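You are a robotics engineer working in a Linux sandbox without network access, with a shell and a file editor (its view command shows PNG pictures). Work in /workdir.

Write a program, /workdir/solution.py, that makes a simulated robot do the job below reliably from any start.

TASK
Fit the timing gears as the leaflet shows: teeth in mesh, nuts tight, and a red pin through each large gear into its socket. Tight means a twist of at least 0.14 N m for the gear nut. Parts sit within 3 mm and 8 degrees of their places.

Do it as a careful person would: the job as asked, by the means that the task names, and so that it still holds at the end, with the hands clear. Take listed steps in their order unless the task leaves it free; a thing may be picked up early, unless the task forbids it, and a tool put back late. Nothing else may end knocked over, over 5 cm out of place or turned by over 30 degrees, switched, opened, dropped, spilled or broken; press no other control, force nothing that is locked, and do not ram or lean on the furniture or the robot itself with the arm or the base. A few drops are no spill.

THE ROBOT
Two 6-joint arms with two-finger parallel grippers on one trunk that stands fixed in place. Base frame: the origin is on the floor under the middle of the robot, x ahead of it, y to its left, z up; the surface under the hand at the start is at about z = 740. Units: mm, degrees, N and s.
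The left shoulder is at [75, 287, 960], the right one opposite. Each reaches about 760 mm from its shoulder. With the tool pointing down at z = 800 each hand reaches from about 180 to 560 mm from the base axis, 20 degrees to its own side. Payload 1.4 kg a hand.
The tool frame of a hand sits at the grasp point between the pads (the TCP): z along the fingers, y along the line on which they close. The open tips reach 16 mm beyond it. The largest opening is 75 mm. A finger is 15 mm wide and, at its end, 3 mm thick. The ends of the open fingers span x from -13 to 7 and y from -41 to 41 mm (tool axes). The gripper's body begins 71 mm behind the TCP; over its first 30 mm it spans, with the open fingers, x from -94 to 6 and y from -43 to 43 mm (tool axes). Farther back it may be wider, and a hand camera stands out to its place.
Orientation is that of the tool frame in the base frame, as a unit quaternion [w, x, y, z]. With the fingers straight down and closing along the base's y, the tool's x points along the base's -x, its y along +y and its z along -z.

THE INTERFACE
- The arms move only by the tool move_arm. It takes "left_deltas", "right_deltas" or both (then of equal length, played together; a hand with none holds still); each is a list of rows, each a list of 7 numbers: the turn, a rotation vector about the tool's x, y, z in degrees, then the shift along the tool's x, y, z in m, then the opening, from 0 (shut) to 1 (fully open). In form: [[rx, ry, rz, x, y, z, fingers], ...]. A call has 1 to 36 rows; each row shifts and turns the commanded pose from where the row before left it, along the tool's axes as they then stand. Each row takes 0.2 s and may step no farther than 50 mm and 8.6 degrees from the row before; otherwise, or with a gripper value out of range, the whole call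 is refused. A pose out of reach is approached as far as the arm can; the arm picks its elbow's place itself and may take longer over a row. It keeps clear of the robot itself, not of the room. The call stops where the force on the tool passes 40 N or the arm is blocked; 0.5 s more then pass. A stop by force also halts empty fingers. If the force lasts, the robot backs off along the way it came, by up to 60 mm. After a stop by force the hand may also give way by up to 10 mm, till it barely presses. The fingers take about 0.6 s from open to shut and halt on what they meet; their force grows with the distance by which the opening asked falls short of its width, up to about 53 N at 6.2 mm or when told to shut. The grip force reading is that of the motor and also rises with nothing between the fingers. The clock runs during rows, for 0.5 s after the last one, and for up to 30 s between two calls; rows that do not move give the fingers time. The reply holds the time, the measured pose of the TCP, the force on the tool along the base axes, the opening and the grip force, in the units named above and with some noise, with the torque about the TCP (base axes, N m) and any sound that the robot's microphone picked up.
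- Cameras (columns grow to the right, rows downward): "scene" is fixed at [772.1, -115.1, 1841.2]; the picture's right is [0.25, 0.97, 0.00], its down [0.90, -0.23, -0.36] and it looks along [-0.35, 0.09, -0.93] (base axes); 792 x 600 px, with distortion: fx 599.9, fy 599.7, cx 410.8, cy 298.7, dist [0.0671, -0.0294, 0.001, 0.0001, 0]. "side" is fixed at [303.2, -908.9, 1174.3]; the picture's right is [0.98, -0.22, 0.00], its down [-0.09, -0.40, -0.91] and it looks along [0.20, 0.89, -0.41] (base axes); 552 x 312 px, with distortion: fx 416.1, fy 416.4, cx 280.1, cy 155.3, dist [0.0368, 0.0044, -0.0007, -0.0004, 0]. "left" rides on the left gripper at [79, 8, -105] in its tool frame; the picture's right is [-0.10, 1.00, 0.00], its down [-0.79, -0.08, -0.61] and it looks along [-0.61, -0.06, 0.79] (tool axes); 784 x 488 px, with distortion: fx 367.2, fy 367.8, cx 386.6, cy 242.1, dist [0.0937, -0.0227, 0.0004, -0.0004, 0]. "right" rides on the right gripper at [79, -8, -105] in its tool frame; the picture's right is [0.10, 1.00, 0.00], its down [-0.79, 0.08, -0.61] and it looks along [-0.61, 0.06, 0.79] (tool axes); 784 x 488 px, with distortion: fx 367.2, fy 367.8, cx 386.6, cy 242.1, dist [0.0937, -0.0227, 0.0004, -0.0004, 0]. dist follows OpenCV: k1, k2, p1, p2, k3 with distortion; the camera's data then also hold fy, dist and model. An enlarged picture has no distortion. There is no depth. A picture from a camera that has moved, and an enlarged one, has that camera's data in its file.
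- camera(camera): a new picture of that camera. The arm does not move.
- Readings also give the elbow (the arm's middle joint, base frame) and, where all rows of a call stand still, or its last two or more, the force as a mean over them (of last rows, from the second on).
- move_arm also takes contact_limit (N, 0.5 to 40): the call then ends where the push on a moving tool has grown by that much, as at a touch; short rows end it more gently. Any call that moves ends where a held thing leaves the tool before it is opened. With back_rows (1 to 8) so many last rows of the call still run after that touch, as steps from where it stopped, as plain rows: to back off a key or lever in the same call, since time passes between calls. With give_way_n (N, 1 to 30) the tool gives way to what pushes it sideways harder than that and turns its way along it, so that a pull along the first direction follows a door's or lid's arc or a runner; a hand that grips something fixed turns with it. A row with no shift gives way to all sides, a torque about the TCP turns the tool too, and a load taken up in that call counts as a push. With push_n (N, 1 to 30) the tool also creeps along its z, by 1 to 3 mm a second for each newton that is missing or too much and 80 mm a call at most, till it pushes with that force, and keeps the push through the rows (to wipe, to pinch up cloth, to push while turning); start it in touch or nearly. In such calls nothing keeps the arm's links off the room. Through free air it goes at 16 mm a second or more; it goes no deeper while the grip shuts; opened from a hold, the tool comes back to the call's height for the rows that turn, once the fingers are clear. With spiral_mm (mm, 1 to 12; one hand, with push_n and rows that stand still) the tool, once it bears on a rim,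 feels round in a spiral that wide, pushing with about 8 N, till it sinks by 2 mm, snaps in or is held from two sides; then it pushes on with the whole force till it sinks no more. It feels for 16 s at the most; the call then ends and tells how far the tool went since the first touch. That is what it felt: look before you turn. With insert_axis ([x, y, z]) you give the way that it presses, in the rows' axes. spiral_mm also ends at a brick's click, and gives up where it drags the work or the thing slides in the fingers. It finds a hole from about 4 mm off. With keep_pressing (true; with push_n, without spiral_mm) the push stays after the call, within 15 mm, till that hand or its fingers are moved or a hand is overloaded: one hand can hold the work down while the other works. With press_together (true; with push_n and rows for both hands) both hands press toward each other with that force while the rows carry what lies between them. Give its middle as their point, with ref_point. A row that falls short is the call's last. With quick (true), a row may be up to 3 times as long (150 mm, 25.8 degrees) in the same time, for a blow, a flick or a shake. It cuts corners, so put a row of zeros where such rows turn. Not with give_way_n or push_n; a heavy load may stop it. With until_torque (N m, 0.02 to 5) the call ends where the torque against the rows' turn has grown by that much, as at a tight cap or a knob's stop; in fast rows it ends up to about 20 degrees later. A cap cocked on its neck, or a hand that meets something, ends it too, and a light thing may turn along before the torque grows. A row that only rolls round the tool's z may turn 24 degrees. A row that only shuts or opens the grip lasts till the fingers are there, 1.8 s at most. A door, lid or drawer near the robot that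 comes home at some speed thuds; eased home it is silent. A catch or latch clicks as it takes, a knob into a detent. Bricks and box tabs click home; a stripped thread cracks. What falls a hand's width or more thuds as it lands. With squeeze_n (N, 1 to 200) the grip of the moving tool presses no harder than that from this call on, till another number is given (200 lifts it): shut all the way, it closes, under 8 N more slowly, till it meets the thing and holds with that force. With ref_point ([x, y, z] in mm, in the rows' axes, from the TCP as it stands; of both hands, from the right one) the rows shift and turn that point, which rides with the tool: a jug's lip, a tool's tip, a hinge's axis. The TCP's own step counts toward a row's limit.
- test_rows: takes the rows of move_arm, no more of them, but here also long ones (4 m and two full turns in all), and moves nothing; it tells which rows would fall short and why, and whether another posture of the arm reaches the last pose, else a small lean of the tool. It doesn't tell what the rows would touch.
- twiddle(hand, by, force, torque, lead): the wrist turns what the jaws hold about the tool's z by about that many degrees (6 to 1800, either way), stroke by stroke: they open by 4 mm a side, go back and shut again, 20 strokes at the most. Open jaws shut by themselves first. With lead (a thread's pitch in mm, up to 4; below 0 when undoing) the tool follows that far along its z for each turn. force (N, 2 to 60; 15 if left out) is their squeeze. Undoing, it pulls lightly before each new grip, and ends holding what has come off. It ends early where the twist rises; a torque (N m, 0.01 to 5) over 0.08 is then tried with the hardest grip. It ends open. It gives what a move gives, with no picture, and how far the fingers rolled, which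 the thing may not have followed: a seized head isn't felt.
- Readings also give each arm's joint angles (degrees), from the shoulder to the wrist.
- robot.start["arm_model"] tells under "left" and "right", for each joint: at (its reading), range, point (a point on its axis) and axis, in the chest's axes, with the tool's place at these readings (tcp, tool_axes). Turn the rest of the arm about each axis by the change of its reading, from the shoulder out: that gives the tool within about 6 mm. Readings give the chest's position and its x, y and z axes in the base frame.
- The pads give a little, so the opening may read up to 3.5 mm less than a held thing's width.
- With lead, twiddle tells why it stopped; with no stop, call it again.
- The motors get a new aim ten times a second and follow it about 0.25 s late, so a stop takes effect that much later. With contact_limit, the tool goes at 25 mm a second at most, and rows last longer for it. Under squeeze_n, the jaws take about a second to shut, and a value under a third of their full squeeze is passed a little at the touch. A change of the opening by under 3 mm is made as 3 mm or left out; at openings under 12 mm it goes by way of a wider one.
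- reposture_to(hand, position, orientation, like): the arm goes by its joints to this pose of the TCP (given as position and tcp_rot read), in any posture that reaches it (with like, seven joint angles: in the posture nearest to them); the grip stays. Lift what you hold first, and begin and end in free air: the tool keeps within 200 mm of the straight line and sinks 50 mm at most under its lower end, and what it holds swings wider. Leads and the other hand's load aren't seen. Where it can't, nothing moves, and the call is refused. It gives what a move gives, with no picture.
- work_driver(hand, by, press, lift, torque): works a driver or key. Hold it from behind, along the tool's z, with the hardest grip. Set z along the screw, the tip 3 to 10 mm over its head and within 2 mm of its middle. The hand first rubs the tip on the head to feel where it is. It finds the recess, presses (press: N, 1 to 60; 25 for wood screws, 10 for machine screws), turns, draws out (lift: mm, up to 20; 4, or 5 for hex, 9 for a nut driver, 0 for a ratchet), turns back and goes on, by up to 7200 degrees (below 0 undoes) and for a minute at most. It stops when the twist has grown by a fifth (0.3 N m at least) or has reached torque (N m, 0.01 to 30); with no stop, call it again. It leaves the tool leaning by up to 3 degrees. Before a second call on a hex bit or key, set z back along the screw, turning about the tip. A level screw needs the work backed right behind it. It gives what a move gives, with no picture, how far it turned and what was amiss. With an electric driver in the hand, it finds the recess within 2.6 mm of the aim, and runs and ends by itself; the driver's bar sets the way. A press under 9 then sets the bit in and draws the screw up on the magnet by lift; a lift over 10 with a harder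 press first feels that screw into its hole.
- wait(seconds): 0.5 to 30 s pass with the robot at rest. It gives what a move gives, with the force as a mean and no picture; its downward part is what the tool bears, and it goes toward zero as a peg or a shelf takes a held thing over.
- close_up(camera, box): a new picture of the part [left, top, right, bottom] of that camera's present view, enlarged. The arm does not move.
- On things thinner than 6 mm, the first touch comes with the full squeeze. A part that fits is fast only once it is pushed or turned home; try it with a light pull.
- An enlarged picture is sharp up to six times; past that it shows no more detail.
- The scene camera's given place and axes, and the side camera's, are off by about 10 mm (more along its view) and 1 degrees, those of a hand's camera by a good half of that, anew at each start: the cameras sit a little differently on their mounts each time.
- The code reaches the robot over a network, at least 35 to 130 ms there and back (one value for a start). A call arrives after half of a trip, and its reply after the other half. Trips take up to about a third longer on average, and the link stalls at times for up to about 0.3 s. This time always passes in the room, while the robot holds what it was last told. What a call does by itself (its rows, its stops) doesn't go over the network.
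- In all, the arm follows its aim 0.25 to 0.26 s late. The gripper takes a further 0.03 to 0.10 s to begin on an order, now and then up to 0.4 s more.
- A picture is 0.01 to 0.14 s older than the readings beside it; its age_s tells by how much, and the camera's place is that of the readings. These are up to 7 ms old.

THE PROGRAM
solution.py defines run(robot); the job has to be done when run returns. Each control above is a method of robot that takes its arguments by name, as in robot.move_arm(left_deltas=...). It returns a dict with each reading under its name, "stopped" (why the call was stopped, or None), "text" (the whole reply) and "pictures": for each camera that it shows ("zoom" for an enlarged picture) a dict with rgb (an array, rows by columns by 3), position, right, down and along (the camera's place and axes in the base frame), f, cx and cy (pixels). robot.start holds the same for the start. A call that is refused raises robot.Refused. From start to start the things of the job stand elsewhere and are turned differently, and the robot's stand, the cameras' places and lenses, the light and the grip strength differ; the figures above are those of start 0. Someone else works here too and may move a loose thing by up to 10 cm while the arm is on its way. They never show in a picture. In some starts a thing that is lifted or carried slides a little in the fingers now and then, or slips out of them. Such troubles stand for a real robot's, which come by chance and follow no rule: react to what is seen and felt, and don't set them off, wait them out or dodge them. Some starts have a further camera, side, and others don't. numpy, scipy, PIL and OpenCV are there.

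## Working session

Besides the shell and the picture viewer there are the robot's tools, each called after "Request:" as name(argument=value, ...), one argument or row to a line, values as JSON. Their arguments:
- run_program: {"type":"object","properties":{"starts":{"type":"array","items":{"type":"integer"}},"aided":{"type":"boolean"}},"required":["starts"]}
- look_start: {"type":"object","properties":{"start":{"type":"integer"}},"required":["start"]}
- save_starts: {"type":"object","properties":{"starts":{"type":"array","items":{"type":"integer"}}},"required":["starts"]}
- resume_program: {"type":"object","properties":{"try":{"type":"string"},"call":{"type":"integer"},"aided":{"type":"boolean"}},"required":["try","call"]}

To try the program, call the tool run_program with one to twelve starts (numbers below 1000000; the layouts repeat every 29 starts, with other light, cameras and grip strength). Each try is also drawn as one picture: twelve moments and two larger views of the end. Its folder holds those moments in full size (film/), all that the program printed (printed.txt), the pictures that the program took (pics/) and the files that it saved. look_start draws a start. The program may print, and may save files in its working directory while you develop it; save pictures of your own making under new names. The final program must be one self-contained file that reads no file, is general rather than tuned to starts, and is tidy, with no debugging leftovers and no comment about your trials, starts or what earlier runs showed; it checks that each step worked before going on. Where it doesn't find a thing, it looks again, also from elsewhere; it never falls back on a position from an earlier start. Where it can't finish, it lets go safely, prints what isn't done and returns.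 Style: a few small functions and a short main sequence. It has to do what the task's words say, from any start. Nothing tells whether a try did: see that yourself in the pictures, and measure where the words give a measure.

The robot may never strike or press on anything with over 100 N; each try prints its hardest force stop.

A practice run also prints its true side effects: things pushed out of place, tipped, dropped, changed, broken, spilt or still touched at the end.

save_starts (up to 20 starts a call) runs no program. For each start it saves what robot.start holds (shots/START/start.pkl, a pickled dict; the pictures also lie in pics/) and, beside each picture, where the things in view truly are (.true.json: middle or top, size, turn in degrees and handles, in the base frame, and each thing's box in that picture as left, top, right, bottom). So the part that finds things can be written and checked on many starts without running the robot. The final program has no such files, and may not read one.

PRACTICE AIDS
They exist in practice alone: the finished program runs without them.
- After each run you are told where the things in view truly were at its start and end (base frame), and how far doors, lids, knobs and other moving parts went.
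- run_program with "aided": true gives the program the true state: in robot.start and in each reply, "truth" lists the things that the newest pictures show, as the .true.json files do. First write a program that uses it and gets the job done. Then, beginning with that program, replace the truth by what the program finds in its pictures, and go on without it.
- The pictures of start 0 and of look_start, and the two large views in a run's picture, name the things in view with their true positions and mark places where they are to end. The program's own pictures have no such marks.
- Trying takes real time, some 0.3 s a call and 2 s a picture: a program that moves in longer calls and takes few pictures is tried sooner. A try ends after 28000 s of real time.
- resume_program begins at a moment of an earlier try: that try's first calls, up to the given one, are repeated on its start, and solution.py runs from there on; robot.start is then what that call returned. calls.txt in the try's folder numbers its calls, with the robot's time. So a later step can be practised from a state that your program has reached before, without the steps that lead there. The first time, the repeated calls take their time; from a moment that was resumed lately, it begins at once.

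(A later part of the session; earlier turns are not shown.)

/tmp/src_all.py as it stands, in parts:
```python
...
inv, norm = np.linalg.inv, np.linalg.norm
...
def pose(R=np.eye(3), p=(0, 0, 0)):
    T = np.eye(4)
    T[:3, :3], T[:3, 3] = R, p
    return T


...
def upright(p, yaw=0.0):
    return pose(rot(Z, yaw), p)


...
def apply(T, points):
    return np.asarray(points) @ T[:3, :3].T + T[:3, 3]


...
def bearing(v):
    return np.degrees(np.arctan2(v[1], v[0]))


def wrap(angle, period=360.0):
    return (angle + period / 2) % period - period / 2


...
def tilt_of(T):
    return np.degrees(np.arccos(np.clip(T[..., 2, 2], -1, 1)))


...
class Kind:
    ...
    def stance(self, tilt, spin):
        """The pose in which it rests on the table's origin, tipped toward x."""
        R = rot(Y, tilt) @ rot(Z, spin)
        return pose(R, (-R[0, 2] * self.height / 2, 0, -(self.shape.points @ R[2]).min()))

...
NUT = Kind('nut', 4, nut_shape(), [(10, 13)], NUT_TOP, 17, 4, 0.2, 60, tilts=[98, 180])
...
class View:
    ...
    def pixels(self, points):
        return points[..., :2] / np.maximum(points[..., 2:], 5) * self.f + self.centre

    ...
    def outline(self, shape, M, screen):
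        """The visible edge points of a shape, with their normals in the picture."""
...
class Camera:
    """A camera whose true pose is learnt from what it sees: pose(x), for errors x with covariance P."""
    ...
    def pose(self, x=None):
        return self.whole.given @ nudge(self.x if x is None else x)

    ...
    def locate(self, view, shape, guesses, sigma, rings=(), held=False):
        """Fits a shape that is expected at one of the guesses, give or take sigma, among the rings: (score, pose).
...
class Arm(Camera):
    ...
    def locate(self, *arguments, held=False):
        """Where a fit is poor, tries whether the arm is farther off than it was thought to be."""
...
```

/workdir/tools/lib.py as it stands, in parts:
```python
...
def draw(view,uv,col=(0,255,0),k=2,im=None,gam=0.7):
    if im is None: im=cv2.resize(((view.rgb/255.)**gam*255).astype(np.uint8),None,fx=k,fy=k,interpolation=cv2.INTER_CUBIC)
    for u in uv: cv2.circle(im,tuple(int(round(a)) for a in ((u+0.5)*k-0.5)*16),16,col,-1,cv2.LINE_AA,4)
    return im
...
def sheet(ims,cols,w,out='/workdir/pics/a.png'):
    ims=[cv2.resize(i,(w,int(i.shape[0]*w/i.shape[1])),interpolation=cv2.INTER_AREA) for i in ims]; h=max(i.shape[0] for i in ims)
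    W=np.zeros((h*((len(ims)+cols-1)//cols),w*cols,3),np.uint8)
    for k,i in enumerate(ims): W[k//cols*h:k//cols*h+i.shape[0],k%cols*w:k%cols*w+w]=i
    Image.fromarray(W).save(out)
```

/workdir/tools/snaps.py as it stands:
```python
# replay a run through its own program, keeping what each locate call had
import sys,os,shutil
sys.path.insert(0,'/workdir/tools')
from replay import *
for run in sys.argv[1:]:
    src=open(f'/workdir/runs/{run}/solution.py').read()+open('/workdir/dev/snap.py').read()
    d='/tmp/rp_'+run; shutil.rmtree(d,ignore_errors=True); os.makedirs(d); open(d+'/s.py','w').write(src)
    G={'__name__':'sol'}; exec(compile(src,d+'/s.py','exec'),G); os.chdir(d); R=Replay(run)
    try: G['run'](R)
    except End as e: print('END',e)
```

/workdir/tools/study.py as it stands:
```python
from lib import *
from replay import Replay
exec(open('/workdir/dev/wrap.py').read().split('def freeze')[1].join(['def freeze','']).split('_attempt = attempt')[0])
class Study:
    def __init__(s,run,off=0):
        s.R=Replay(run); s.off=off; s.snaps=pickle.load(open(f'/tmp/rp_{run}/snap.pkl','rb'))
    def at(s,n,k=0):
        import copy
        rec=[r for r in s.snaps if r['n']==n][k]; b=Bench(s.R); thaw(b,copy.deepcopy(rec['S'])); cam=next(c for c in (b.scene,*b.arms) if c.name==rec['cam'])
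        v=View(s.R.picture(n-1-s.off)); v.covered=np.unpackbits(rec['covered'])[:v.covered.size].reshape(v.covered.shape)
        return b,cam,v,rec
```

View /workdir/pics/a.png

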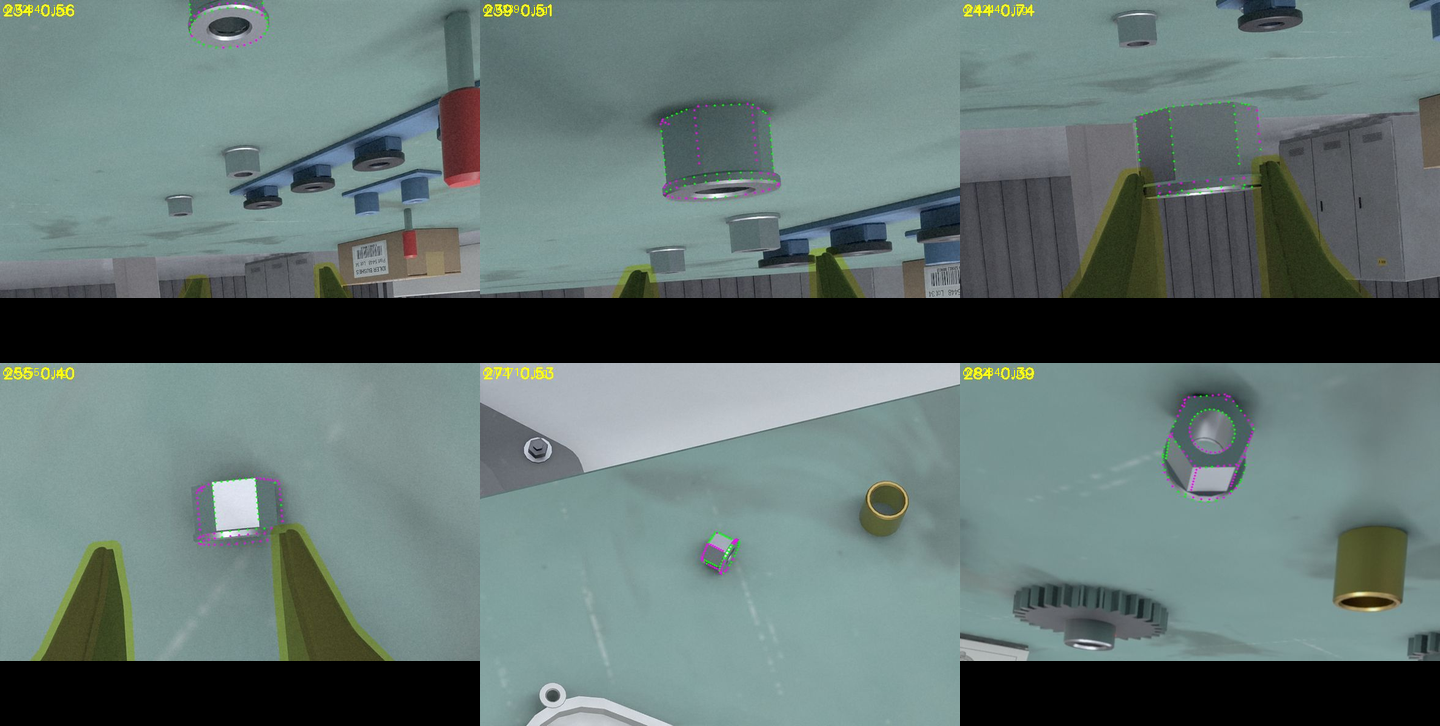

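```bash
cd /workdir/tools; timeout 500 python3 snaps.py 033_start0 2>&1 | tail -1 | cut -c1-100; cat > t.py <<'E'
from study import *
S=Study('033_start0'); ims=[]
for n in 255,284,313,271,239:
    b,cam,v,rec=S.at(n); 
    g=[T for T in rec['guesses'] if abs(tilt_of(T)-95)<10] or rec['guesses']
    if n!=239: g=[upright(apply(T,6.3*Z)*[1,1,0],bearing(T[:3,2]))@NUT.stance(t,s) for T in g if abs(wrap(bearing(T[:3,2])-46))<12 for t in (90,98) for s in (0,15,30,45)]
    s,T=Camera.locate(cam,v,NUT.shape,g,[3,3,1.5,5,5,6]); print(n,len(g),round(s,2),'mid z %.1f tilt %.1f spin %.1f'%(apply(T,6.3*Z)[2],tilt_of(T),bearing(-T[2,:2])%60))
    M=inv(cam.pose())@T; P,nr=v.outline(NUT.shape,M,lambda p:np.zeros(len(p),bool)); uv=v.pixels(apply(M,P)); im=draw(v,uv,k=3); c=(uv.mean(0)*3).astype(int); r=int(np.ptp(uv,axis=0).max()*3*0.7)
    ims.append(im[max(c[1]-r,0):c[1]+r,max(c[0]-r,0):c[0]+r])
sheet(ims[:4],4,380)
E
python3 t.py
```

```text
end 4 calls 405 real 42
255 8 0.58 mid z 9.6 tilt 90.7 spin 37.8Traceback (most recent call last):
  File "/workdir/tools/t.py", line 7, in <module>
    s,T=Camera.locate(cam,v,NUT.shape,g,[3,3,1.5,5,5,6]); print(n,len(g),round(s,2),'mid z %.1f tilt %.1f spin %.1f'%(apply(T,6.3*Z)[2],tilt_of(T),bearing(-T[2,:2])%60))
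        ~~~~~~~~~~~~~^^^^^^^^^^^^^^^^^^^^^^^^^^^^^^^^^^^
  File "/tmp/src_all.py", line 480, in locate
    score, found, information, place = max(fits, key=lambda fit: fit[0])
                                       ~~~^^^^^^^^^^^^^^^^^^^^^^^^^^^^^^
ValueError: max() iterable argument is empty
```

View /workdir/pics/a.png

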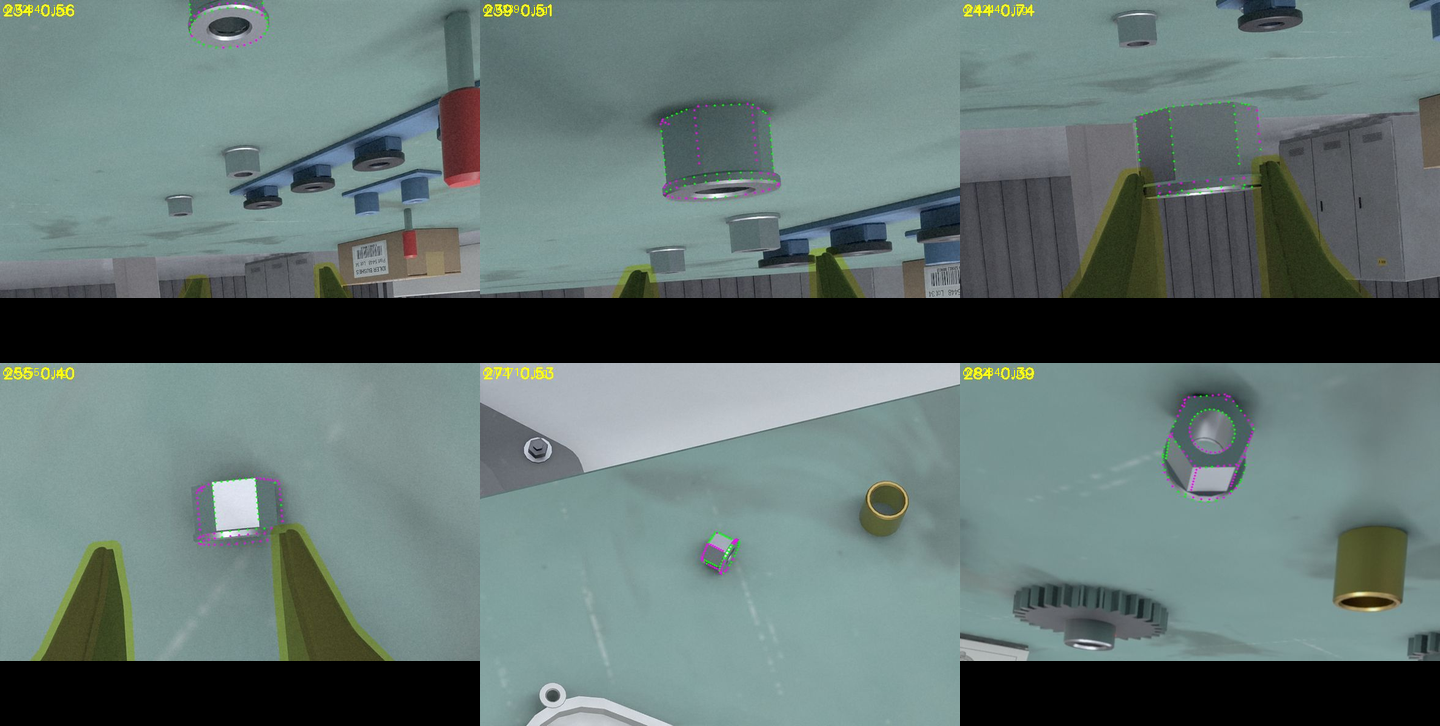

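```bash
cd /workdir && wc -l src/* && cat src/a_geom* src/b_shape* src/c_parts*
```

```text
   86 src/a_geom.py
   74 src/b_shape.py
  136 src/c_parts.py
  143 src/d_vision.py
   52 src/e_camera.py
  244 src/f_arm.py
  228 src/g_survey.py
  233 src/h_plan.py
  325 src/i_skills.py
  197 src/j_steps.py
 1718 total
import itertools
from contextlib import suppress

import cv2
import numpy as np
from scipy.linalg import block_diag
from scipy.spatial.transform import Rotation

# Lengths are in mm and angles in degrees. The world frame is the base frame, raised to the table top.
TABLE = 740.0
X, Y, Z = np.eye(3)
inv, norm = np.linalg.inv, np.linalg.norm


class Trouble(Exception):
    """A step has not worked."""


# ---------------------------------------------------------------- geometry

def rot(axis, angle=1.0):
    return cv2.Rodrigues(np.radians(angle) * np.asarray(axis, float))[0]


def pose(R=np.eye(3), p=(0, 0, 0)):
    T = np.eye(4)
    T[:3, :3], T[:3, 3] = R, p
    return T


def shift(p):
    return pose(p=p)


def upright(p, yaw=0.0):
    return pose(rot(Z, yaw), p)


def nudge(v):
    """The motion with shift v[:3] and rotation vector v[3:]."""
    return pose(rot(v[3:]), v[:3])


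def twist(T):
    """The inverse of nudge."""
    return np.r_[T[:3, 3], np.degrees(cv2.Rodrigues(T[:3, :3].copy())[0].ravel())]


def apply(T, points):
    return np.asarray(points) @ T[:3, :3].T + T[:3, 3]


def polar(r, angle, z=0.0):
    a = np.radians(angle)
    return np.stack(np.broadcast_arrays(r * np.cos(a), r * np.sin(a), z), -1)


def bearing(v):
    return np.degrees(np.arctan2(v[1], v[0]))


def wrap(angle, period=360.0):
    return (angle + period / 2) % period - period / 2


def yaw_of(T):
    return bearing(T[:3, 1]) - 90


def tilt_of(T):
    return np.degrees(np.arccos(np.clip(T[..., 2, 2], -1, 1)))


def lies(T):
    """Whether a part at T lies on its side."""
    return 60 < tilt_of(T) < 150


def about(point, R):
    return pose(R, point - R @ point)


def slope(function, x):
    """How the pose function(x) moves, in its own frame, with each element of x."""
    back = inv(function(x))
    return np.stack([twist(back @ function(x + 0.02 * e)) / 0.02 for e in np.eye(len(x))], 1)


# ---------------------------------------------------------------- shapes

class Shape:
    """The edges of a thing, and the upright rings (x, y, inner r, outer r, low z, high z) that it fills."""

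    def __init__(self):
        self.points, self.tangents, self.faces = np.zeros((0, 3)), np.zeros((0, 3)), np.zeros((0, 2, 3))
        self.walls, self.rings = np.zeros((0, 6)), np.zeros((0, 6))

    def add(self, points, tangents, faces=0):
        """Adds points of edges; faces are the normals of the two surfaces that meet there."""
        self.points, self.tangents = np.vstack([self.points, points]), np.vstack([self.tangents, tangents])
        self.faces = np.vstack([self.faces, np.broadcast_to(faces, (len(points), 2, 3))])
        return self

    def circle(self, r, z, at=(0, 0), count=32, slopes=((0, 0), (0, 0))):
        angles = (np.arange(count) + 0.5) * 360 / count
        faces = np.stack([polar(dz, angles, -dr) for dr, dz in slopes], 1)
        return self.add(polar(r, angles, z) + [*at, 0], polar(1, angles + 90), faces)

    def path(self, corners, spacing):
        corners = np.asarray(corners, float)
        for a, b in zip(corners, corners[1:]):
            count = max(1, round(norm(b - a) / spacing))
            steps = (np.arange(count)[:, None] + 0.5) / count
            self.add(a + steps * (b - a), np.tile((b - a) / norm(b - a), (count, 1)))
        return self

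    def solid(self, inner, outer, low, high, at=(0, 0)):
        self.rings = np.vstack([self.rings, [*at, inner or -1, outer, low, high]])
        return self

    def lathe(self, profile, bore=0, at=(0, 0), smooth=()):
        """A turned body; its (r, z) profile has a sharp edge at each corner that is not listed as smooth."""
        slopes = [(1, 0), *np.diff(profile, axis=0), (-1, 0)]
        for k, (r, z) in enumerate(profile):
            if k not in smooth:
                self.circle(r, z, at, slopes=slopes[k:k + 2])
        for (r0, z0), (r1, z1) in zip(profile, profile[1:]):
            if z1 > z0:
                self.solid(bore, min(r0, r1), z0, z1, at)
            if z1 > z0 + 3:
                self.walls = np.vstack([self.walls, [*at, r0, z0, r1, z1]])
        return self

    def edges(self, eye):
        """The sharp edges, and the outlines that the round walls show to this eye."""
        facing = np.einsum('nfi,ni->nf', self.faces, eye - self.points).max(1) >= 0
        points, tangents = [self.points[facing]], [self.tangents[facing]]
        steps = np.arange(1, 7)[:, None] / 7
        for x, y, r0, z0, r1, z1 in self.walls:
            ray = eye[:2] - (x, y)
            level = r0 + (r1 - r0) * (eye[2] - z0) / (z1 - z0)
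            half = np.degrees(np.arccos(np.clip(level / norm(ray), -1, 1)))
            for angle in (bearing(ray) - half, bearing(ray) + half):
                low, high = polar(r0, angle, z0), polar(r1, angle, z1)
                points.append(low + steps * (high - low) + [x, y, 0])
                tangents.append(np.tile((high - low) / norm(high - low), (6, 1)))
        return np.vstack(points), np.vstack(tangents)


def hidden(points, eye, rings, slack=0.15):
    """Which of the points the rings hide from the eye."""
    x, y, inner, outer, low, high = rings.T
    ray = eye - points
    rise = np.where(abs(ray[:, 2:]) < 1e-6, 1e-6, ray[:, 2:])
    a, b = (np.clip((z - points[:, 2:]) / rise, 0, 1) for z in (low + slack, high - slack))
    enter, leave = np.minimum(a, b), np.maximum(a, b)
    px, py, dx, dy = points[:, :1] - x, points[:, 1:2] - y, ray[:, :1], ray[:, 1:2]
    nearest = np.clip(-(px * dx + py * dy) / (dx * dx + dy * dy + 1e-9), enter, leave)
    r0, r1, r2 = (np.hypot(px + t * dx, py + t * dy) for t in (nearest, enter, leave))
    return ((leave > enter) & (r0 < outer - slack) & (np.maximum(r1, r2) > inner + slack)).any(1)


# ---------------------------------------------------------------- the case, the parts and the hand

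# Places on the case are given from the idler's stud.
STUDS = {'cam': (26.1, 71.9), 'idler': (0, 0), 'pump': (26.1, -71.9), 'crank': (-55.6, 0)}
SOCKETS = {'cam': (36.95, 96.55), 'pump': (34.1, -97.6)}
LUGS = [(-97, -6.9), (-25.7, 105.3), (27, 134.8), (66, 120.5), (87.1, -84.9), (47.7, -131), (-12, -120.9)]
FLOOR, SOCKET_TOP, BOSS, SHOULDER, NUT_SEAT, THREAD_START, STUD_TIP = 8.1, 16.2, 17.6, 42.1, 46.2, 55.5, 62.0
FACE, HUB_TOP, PIN_CIRCLE, NUT_TOP, RACK_TOP, THREAD_PITCH = 11.0, 24.0, 27.0, 12.65, 12.0, 1.5


def case_shape():
    shape = Shape()
    for at in STUDS.values():
        shape.lathe([(15.9, FLOOR), (14.4, BOSS), (8.9, BOSS), (8.9, 40.2), (7.5, SHOULDER), (4.9, SHOULDER),
                     (4.9, 61), (3.95, STUD_TIP)], at=at, smooth=(5, 6))
    for at in SOCKETS.values():
        shape.lathe([(7.8, FLOOR), (7.8, SOCKET_TOP)], 4.1, at).circle(4.1, SOCKET_TOP, at)
    for at in LUGS:
        shape.circle(7, 17, at, 16).circle(3.1, 16.2, at, 12).solid(4, 7, 0, 17, at)
    half = np.vstack([polar(59.2, np.arange(10, 131, 20), 16.6) + [*STUDS['cam'], 0],
                      polar(38, np.array([150, 170]), 16.6) + [*STUDS['crank'], 0]])
    return shape.path(np.vstack([half, half[::-1] * [1, -1, 1], half[:1]]), 3.5)


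def gear_shape(teeth, hub, bore):
    """A tooth lies on the x axis."""
    shape = Shape().lathe([(hub, FACE), (hub, 23.15), (hub - 0.82, HUB_TOP)], bore)
    shape.circle(bore + 1.2, HUB_TOP).circle(bore, 22.7)
    radii = np.array([-3.95, 0, 3, 3, 0, -3.95]) + 1.5 * teeth
    tooth = np.degrees(np.array([-2.35, -2.06, -0.68, 0.68, 2.06, 2.35]) / radii)
    corners = polar(np.tile(radii, teeth), (np.arange(teeth)[:, None] * 360 / teeth + tooth).ravel(), FACE)
    return shape.path(np.vstack([corners, corners[:1]]), 2.5).solid(bore, radii[0], 0, FACE)


def nut_shape():
    """A flat faces along the y axis."""
    shape = Shape().lathe([(10.25, 0), (10.25, 1.1)]).circle(5.18, NUT_TOP).solid(5, 8.5, 0, NUT_TOP)
    corners = polar(9.815, np.arange(7) * 60, NUT_TOP)
    for corner in corners[:6]:
        shape.path([corner - 10 * Z, corner], 1.25)
    return shape.path(corners, 1.5)


class Kind:
    """A kind of part, standing on its frame's origin."""

    def __init__(self, name, count, shape, bulk, face, width, pinch, weight, period=0.0, tilts=()):
        self.name, self.count, self.shape, self.weight = name, count, shape, weight
        self.bulk = bulk  # the cylinders (radius, top) that hold it
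        self.radius, self.height = np.max(bulk, 0)
        self.face = face  # the height of the edges that tell it from above
        self.width, self.pinch = width, pinch  # its width, and the fingertips' height, in a grip
        self.period = period  # the least turn after which its outline is the same; 0 if it is round
        self.tilts = tilts  # those at which it can rest when it has fallen over

    def stance(self, tilt, spin):
        """The pose in which it rests on the table's origin, tipped toward x."""
        R = rot(Y, tilt) @ rot(Z, spin)
        return pose(R, (-R[0, 2] * self.height / 2, 0, -(self.shape.points @ R[2]).min()))

    def fallen(self, at):
        """The poses that it may have when it has fallen over at this place. A nut lies on a flat."""
        return [upright((*at[:2], 0), yaw) @ self.stance(tilt, self.period / 2)
                for tilt in self.tilts for yaw in range(0, 360 if tilt < 180 else 60, 20)]

    def turns(self, poses):
        """The poses, each turned in as many ways as it takes to find how the part is turned."""
        return [T @ upright((0, 0, 0), k * self.period / 3)
                for T in poses for k in ((0, 1, -1) if self.period and not lies(T) else (0,))]


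def gear_kind(name, count, teeth, hub, bore):
    bulk = [(1.5 * teeth + 3, FACE), (hub, HUB_TOP)]
    return Kind(name, count, gear_shape(teeth, hub, bore), bulk, FACE, 2 * hub, 13.5, teeth ** 2 / 175, 360 / teeth)


CASE = case_shape()
LARGE = gear_kind('large gear', 2, 28, 14.95, 9.15)
LARGE.shape.circle(7.42, FACE, (PIN_CIRCLE, 0)).circle(4.3, FACE, (PIN_CIRCLE, 0))
IDLER = gear_kind('idler gear', 1, 23, 16.93, 12.15)
CRANK = gear_kind('crank gear', 1, 14, 14.95, 9.15)
BUSH = Kind('bush', 1, Shape().lathe([(11.93, 0.6), (11.93, 23.15), (11.15, 24)], 9.2).circle(9.97, 24),
            [(12, 24)], 24, 24, 10, 0.4, tilts=[90])
WASHER = Kind('washer', 4, Shape().lathe([(13.5, 0), (13.9, 0.4), (13.9, 3.6), (13.5, 4)], 5.4).circle(6.35, 4),
              [(14, 4)], 4, 28, -2, 0.15)
NUT = Kind('nut', 4, nut_shape(), [(10, 13)], NUT_TOP, 17, 4, 0.2, 60, tilts=[98, 180])
PIN_PROFILE = [(2.65, 0), (3.9, 1.65), (3.9, 24.9), (6.87, 24.9), (6.87, 49.95), (5.42, 52)]
PIN = Kind('pin', 2, Shape().lathe(PIN_PROFILE, smooth=(2,)), [(7, 52)], 52, 14, 38, 0.2, tilts=[90])
KINDS = LARGE, IDLER, CRANK, PIN, BUSH, WASHER, NUT
GEARS = {'cam': LARGE, 'idler': IDLER, 'pump': LARGE, 'crank': CRANK}

# A finger's cross-sections: z, rear x and thickness. Its front lies at FINGER_FRONT.
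FINGER = [(16, -6.3, 3), (-11, -30, 7.6), (-26, -48, 13.6), (-42, -75, 21), (-60, -94, 29)]
FINGER_FRONT = 5.1


def finger_outline(opening):
    shape = Shape()
    for side in (1, -1):
        pad = [(-27, 0.3, -8), (-7.3, 0, 15)], [(-5.3, 0, 16), (4.1, 0, 16)]
        back = [(FINGER_FRONT, thickness, z) for z, _, thickness in FINGER[:3]]
        for line in (*pad, back, [(FINGER_FRONT, 0.3, 16), (FINGER_FRONT, 2.2, 16)]):
            shape.path((np.array(line) + [0, opening / 2, 0]) * [1, side, 1], 1.0)
    return shape


def finger_blocks(opening):
    """The corners of the convex blocks that the two fingers are made of."""
    rims = np.array([[(FINGER_FRONT, 0, z), (FINGER_FRONT, thickness, z), (rear, 3, z), (rear, 0, z)]
                     for z, rear, thickness in FINGER]) + [0, opening / 2, 0]
    return [np.vstack(pair) * [1, side, 1] for side in (1, -1) for pair in zip(rims, rims[1:])]


class Part:
    """A part at its pose T. Its shade is its brightness beside the table's."""

    def __init__(self, kind, T):
        self.kind, self.T, self.shade = kind, T, 1.0

    def middle(self):
        return apply(self.T, self.kind.height / 2 * Z)

    def hulls(self):
        """Points on the rims of the cylinders that hold the part, in its own frame."""
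        return [np.vstack([polar(r, np.arange(0, 360, 20), z) for z in (0, top)]) for r, top in self.kind.bulk]

    def rings(self):
        """Upright cylinders that hold the part."""
        rings = []
        for hull in self.hulls():
            points = apply(self.T, hull)
            middle, heights = points.mean(0)[:2], points[:, 2]
            rings.append([*middle, -1, norm(points[:, :2] - middle, axis=1).max(), heights.min(), heights.max()])
        return rings
```

```bash
cd /workdir && cat src/d_vision* src/e_camera*
```

```text
# ---------------------------------------------------------------- vision

GOOD_FIT = 0.45  # the share of a shape's edges that a picture has to show
FIXED = [0.1] * 3 + [0.03] * 3  # how far a thing may be from a pose that is known


class View:
    """An enlarged picture, in which shapes are fitted to the edges. M is a thing's pose in the camera's frame."""

    def __init__(self, picture):
        self.rgb, self.f = np.asarray(picture['rgb']), picture['f']
        self.centre = np.array([picture['cx'], picture['cy']])
        self.size = np.array(self.rgb.shape[1::-1])
        axes = Rotation.from_matrix(np.array([picture[k] for k in ('right', 'down', 'along')]).T)
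        self.given = pose(axes.as_matrix(), np.array(picture['position']) - TABLE * Z)
        self.covered = np.zeros(self.rgb.shape[:2], np.uint8)
        self.cache = {}

    def pixels(self, points):
        return points[..., :2] / np.maximum(points[..., 2:], 5) * self.f + self.centre

    def cover(self, points, margin=1.0):
        """Leaves out what lies behind the hull of these points."""
        hull = cv2.convexHull(np.round(self.pixels(points)).astype(np.int32))
        cv2.fillConvexPoly(self.covered, hull, 1)
        cv2.polylines(self.covered, [hull], True, 1, 3 + int(2 * margin * self.f / max(points[:, 2].mean(), 100)))

    def shows(self, points):
        uv = self.pixels(points)
        inside = (uv > 4).all(-1) & (uv < self.size - 5).all(-1) & (points[..., 2] > 20)
        u, v = np.moveaxis(np.clip(uv, 0, self.size - 1).astype(int), -1, 0)
        return inside & (self.covered[v, u] == 0)

    def colours(self, points):
        u, v = self.pixels(points[self.shows(points)]).round().astype(int).T
        return cv2.blur(self.rgb, (3, 3))[v, u].astype(float)

    def gradients(self, shrink, blur):
        if (shrink, blur) not in self.cache:
            small = cv2.resize(self.rgb, None, fx=1 / shrink, fy=1 / shrink, interpolation=cv2.INTER_AREA)
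            tone = cv2.GaussianBlur(16 * np.sqrt(small.astype(np.float32) + 8), (0, 0), blur)
            self.cache[shrink, blur] = cv2.Sobel(tone, -1, 1, 0) / 8, cv2.Sobel(tone, -1, 0, 1) / 8
        return self.cache[shrink, blur]

    def grain(self, shrink):
        """The direction of the edges as a doubled angle (cosine, sine), fading where they are faint."""
        if shrink not in self.cache:
            gx, gy = self.gradients(shrink, 0.7)
            power = (gx * gx + gy * gy).sum(2) + 30
            self.cache[shrink] = np.dstack([(gx * gx - gy * gy).sum(2) / power, 2 * (gx * gy).sum(2) / power])
        return self.cache[shrink]

    def outline(self, shape, M, screen):
        """The visible edge points of a shape, with their normals in the picture."""
        eye = inv(M)[:3, 3]
        points, tangents = shape.edges(eye)
        keep = np.flatnonzero(self.shows(apply(M, points)))
        keep = keep[~hidden(points[keep], eye, shape.rings) & ~screen(points[keep])]
        cells = np.round(self.pixels(apply(M, points[keep])) * norm(eye) / self.f / 0.8)
        keep = keep[np.sort(np.unique(cells, axis=0, return_index=True)[1])]  # where points crowd, one counts
        seen = apply(M, points[keep])
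        along = self.pixels(seen + 0.1 * tangents[keep] @ M[:3, :3].T) - self.pixels(seen)
        return points[keep], along[:, ::-1] * [1, -1] / (norm(along, axis=1, keepdims=True) + 1e-9)

    def motion(self, M, points):
        """The pixels of the points, and how they move with a nudge of the thing."""
        uv = self.pixels(apply(M, points))
        return uv, np.stack([self.pixels(apply(M @ nudge(0.01 * e), points)) - uv for e in np.eye(6)], -1) / 0.01

    def nearest_edges(self, uv, normals, reach):
        """For each point: how far along its normal the picture has an edge, and how clear that is."""
        steps = np.arange(-np.ceil(reach) - 1, np.ceil(reach) + 1.1, 0.5)
        at = (uv[:, None] + steps[:, None] * normals[:, None]).astype(np.float32)
        gx, gy = (cv2.remap(g, at, None, cv2.INTER_CUBIC) for g in self.gradients(1, 1.0 if reach < 5 else 1.6))
        nx, ny = normals[:, None, :1], normals[:, None, 1:]
        edge = norm(gx * nx + gy * ny, axis=-1) - norm(gx * ny - gy * nx, axis=-1)
        before, middle, after = edge[:, :-2], edge[:, 1:-1], edge[:, 2:]
        peaks = np.where((middle >= before) & (middle > after) & (middle > 1), middle, 0)
        best = (np.sqrt(peaks) * np.exp(-1.4 * (steps[1:-1] / reach) ** 2)).argmax(1)
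        a, b, c, peak = (values[np.arange(len(uv)), best] for values in (before, middle, after, peaks))
        fraction = np.clip(0.25 * (a - c) / np.minimum(a - 2 * b + c, -1e-6), -0.5, 0.5)
        return steps[best + 1] + fraction, np.minimum(peak / 6, 1)

    def search(self, shape, M, spread, screen):
        """A rough search within the covariance spread: (score, pose, step in pixels, the spread that is left)."""
        points, normals = self.outline(shape, M, screen)
        if len(points) < 20:
            return -1.0, M, 1, spread
        every = len(points) // 300 + 1
        points, normals = points[::every], normals[::every]
        uv, moves = self.motion(M, points)
        modes = moves @ np.linalg.cholesky(spread)
        reach = 3 * norm(modes.mean(0), 2) + 4
        bends = modes - modes.mean(0)
        _, sizes, ways = np.linalg.svd(bends.reshape(-1, 6) / np.sqrt(len(uv)), full_matrices=False)
        step = int(np.clip(max(reach / 24, sizes[0] / 4, self.f / norm(M[:3, 3]) / 2.5) + 0.5, 1, 8))
        half = int(min(reach / step, 40))
        pad = half + 30
        padded = np.pad(self.grain(step), ((pad, pad), (pad, pad), (0, 0)))
        windows = np.lib.stride_tricks.sliding_window_view(padded, (2 * half + 1,) * 2, (0, 1))
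        wanted = np.c_[normals[:, 0] ** 2 - normals[:, 1] ** 2, 2 * normals.prod(1)].astype(np.float32) / len(uv)
        offsets = np.stack(np.meshgrid(*[np.arange(-half, half + 1) * step] * 2), -1)
        penalty = 0.04 * (offsets ** 2).sum(-1) / reach ** 2
        counts = [min(int(2.5 * size / (1.2 * step) + 0.5), 7) for size in sizes[:2]]
        best = -1.0, uv
        for amounts in itertools.product(*[np.arange(-n, n + 1) * 2.5 / (n + 0.5) for n in counts]):
            bent = uv + bends @ (amounts @ ways[:2])
            cells = np.round((bent + 0.5) / step - 0.5).astype(int) + 30
            u, v = np.clip(cells, 0, np.array(windows.shape[1::-1]) - 1).T
            scores = np.tensordot(wanted, windows[v, u], 2) - penalty - 0.004 * np.dot(amounts, amounts)
            if scores.max() > best[0]:
                best = scores.max(), bent + offsets.reshape(-1, 2)[scores.argmax()]
        found = M
        for _ in range(2):
            uv, moves = self.motion(found, points)
            moves, trust = moves.reshape(-1, 6), 4 / len(uv) / step ** 2
            left = inv(trust * moves.T @ moves + inv(spread))
            pull = trust * moves.T @ (best[1] - uv).ravel() - inv(spread) @ twist(inv(M) @ found)
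            found = found @ nudge(left @ pull)
        return best[0], found, step, left

    def fit(self, shape, M, spread, screen):
        """The pose near M at which the shape lies best on the edges: (score, pose, information matrix)."""
        score, found, step, left = self.search(shape, M, spread, screen)
        if step > 3:
            score, found, step, _ = self.search(shape, found, inv(inv(9 * left) + inv(spread)), screen)
        for k, reach in enumerate([2 * step + 2, 2 * step + 1, step + 2, step + 1.5, 2, 2]):
            if k % 3 == 0:
                points, normals = self.outline(shape, found, screen)
            if score < 0 or len(points) < 20:
                return 0.0, M, np.zeros((6, 6))
            uv, moves = self.motion(found, points)
            gaps, clear = self.nearest_edges(uv, normals, reach)
            moves, change = (moves * normals[..., None]).sum(1), np.zeros(6)
            home = inv(spread) @ twist(inv(M) @ found)
            for _ in range(5):
                weights = clear / (1 + ((gaps - moves @ change) / (0.3 * reach)) ** 2) * (2 / reach) ** 3
                information = moves.T @ (moves * weights[:, None])
                change = np.linalg.solve(information + inv(spread), moves.T @ (weights * gaps) - home)
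            found = found @ nudge(change)
        return np.mean(clear * (abs(gaps - moves @ change) < 0.9)), found, information


class Camera:
    """A camera whose true pose is learnt from what it sees: pose(x), for errors x with covariance P."""

    def __init__(self, robot, name):
        self.robot, self.name = robot, name
        picture = robot.start['pictures'][name]
        self.whole, self.barrel = View(picture), picture.get('dist', [0])[0]
        self.x, self.P = np.zeros(6), np.diag(np.square([8, 8, 14, 1, 1, 1.0]))

    def pose(self, x=None):
        return self.whole.given @ nudge(self.x if x is None else x)

    def look(self, point, radius):
        """An enlarged picture of the ball of this radius around a point."""
        seen, size = apply(inv(self.pose()), point), self.whole.size
        ray = seen[:2] / max(seen[2], 20)
        middle = self.whole.centre + self.whole.f * ray * (1 + self.barrel * min(ray @ ray, 1))
        half = size / 2 * np.clip(2 * radius * self.whole.f * (1 + ray @ ray) / max(norm(seen), 20) / size[1], 1 / 6, 1)
        middle = np.clip(middle, half, size - half)
        box = [float(v) for v in (*(middle - half), *(middle + half))]
        return View(self.robot.close_up(camera=self.name, box=box)['pictures']['zoom'])

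    def locate(self, view, shape, guesses, sigma, rings=(), held=False):
        """Fits a shape that is expected at one of the guesses, give or take sigma, among the rings: (score, pose).

        The poses lie in the world, or in the tool's frame if the thing is held. A good fit calibrates the camera.
        """
        eye, count = self.eye if held else self.pose, len(self.x)
        start, P = np.r_[self.x, np.zeros(6)], block_diag(self.P, np.diag(np.square(sigma)))
        fits, here = [], self.pose()
        for guess in guesses:
            def place(x, guess=guess, middle=shift(apply(guess, shape.points.mean(0)))):
                return inv(eye(x[:count])) @ middle @ nudge(x[count:]) @ inv(middle) @ guess

            def screen(points, T=here @ place(start)):
                return hidden(apply(T, points), here[:3, 3], np.reshape(rings, (-1, 6)))
            G = slope(place, start)
            fits.append((*view.fit(shape, place(start), G @ P @ G.T + 1e-4 * np.eye(6), screen), place))
        score, found, information, place = max(fits, key=lambda fit: fit[0])
        information = information @ inv(np.eye(6) + np.diag(np.square([0.1] * 3 + [0.05] * 3)) @ information)
        rough = np.where(np.greater(sigma, 0.5), 10, 1)  # a rough guess at the thing tells nothing about the camera
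        x, P = start, block_diag(self.P, np.diag(np.square(rough * sigma)))
        for _ in range(2):
            G = slope(place, x)
            gain = P @ G.T @ information @ inv(np.eye(6) + G @ P @ G.T @ information)
            x = start + gain @ (twist(inv(place(x)) @ found) + G @ (x - start))
        if score >= GOOD_FIT:
            P = P - gain @ G @ P
            self.x, self.P = x[:count], (P + P.T)[:count, :count] / 2
        return score, eye(x[:count]) @ place(x)
```

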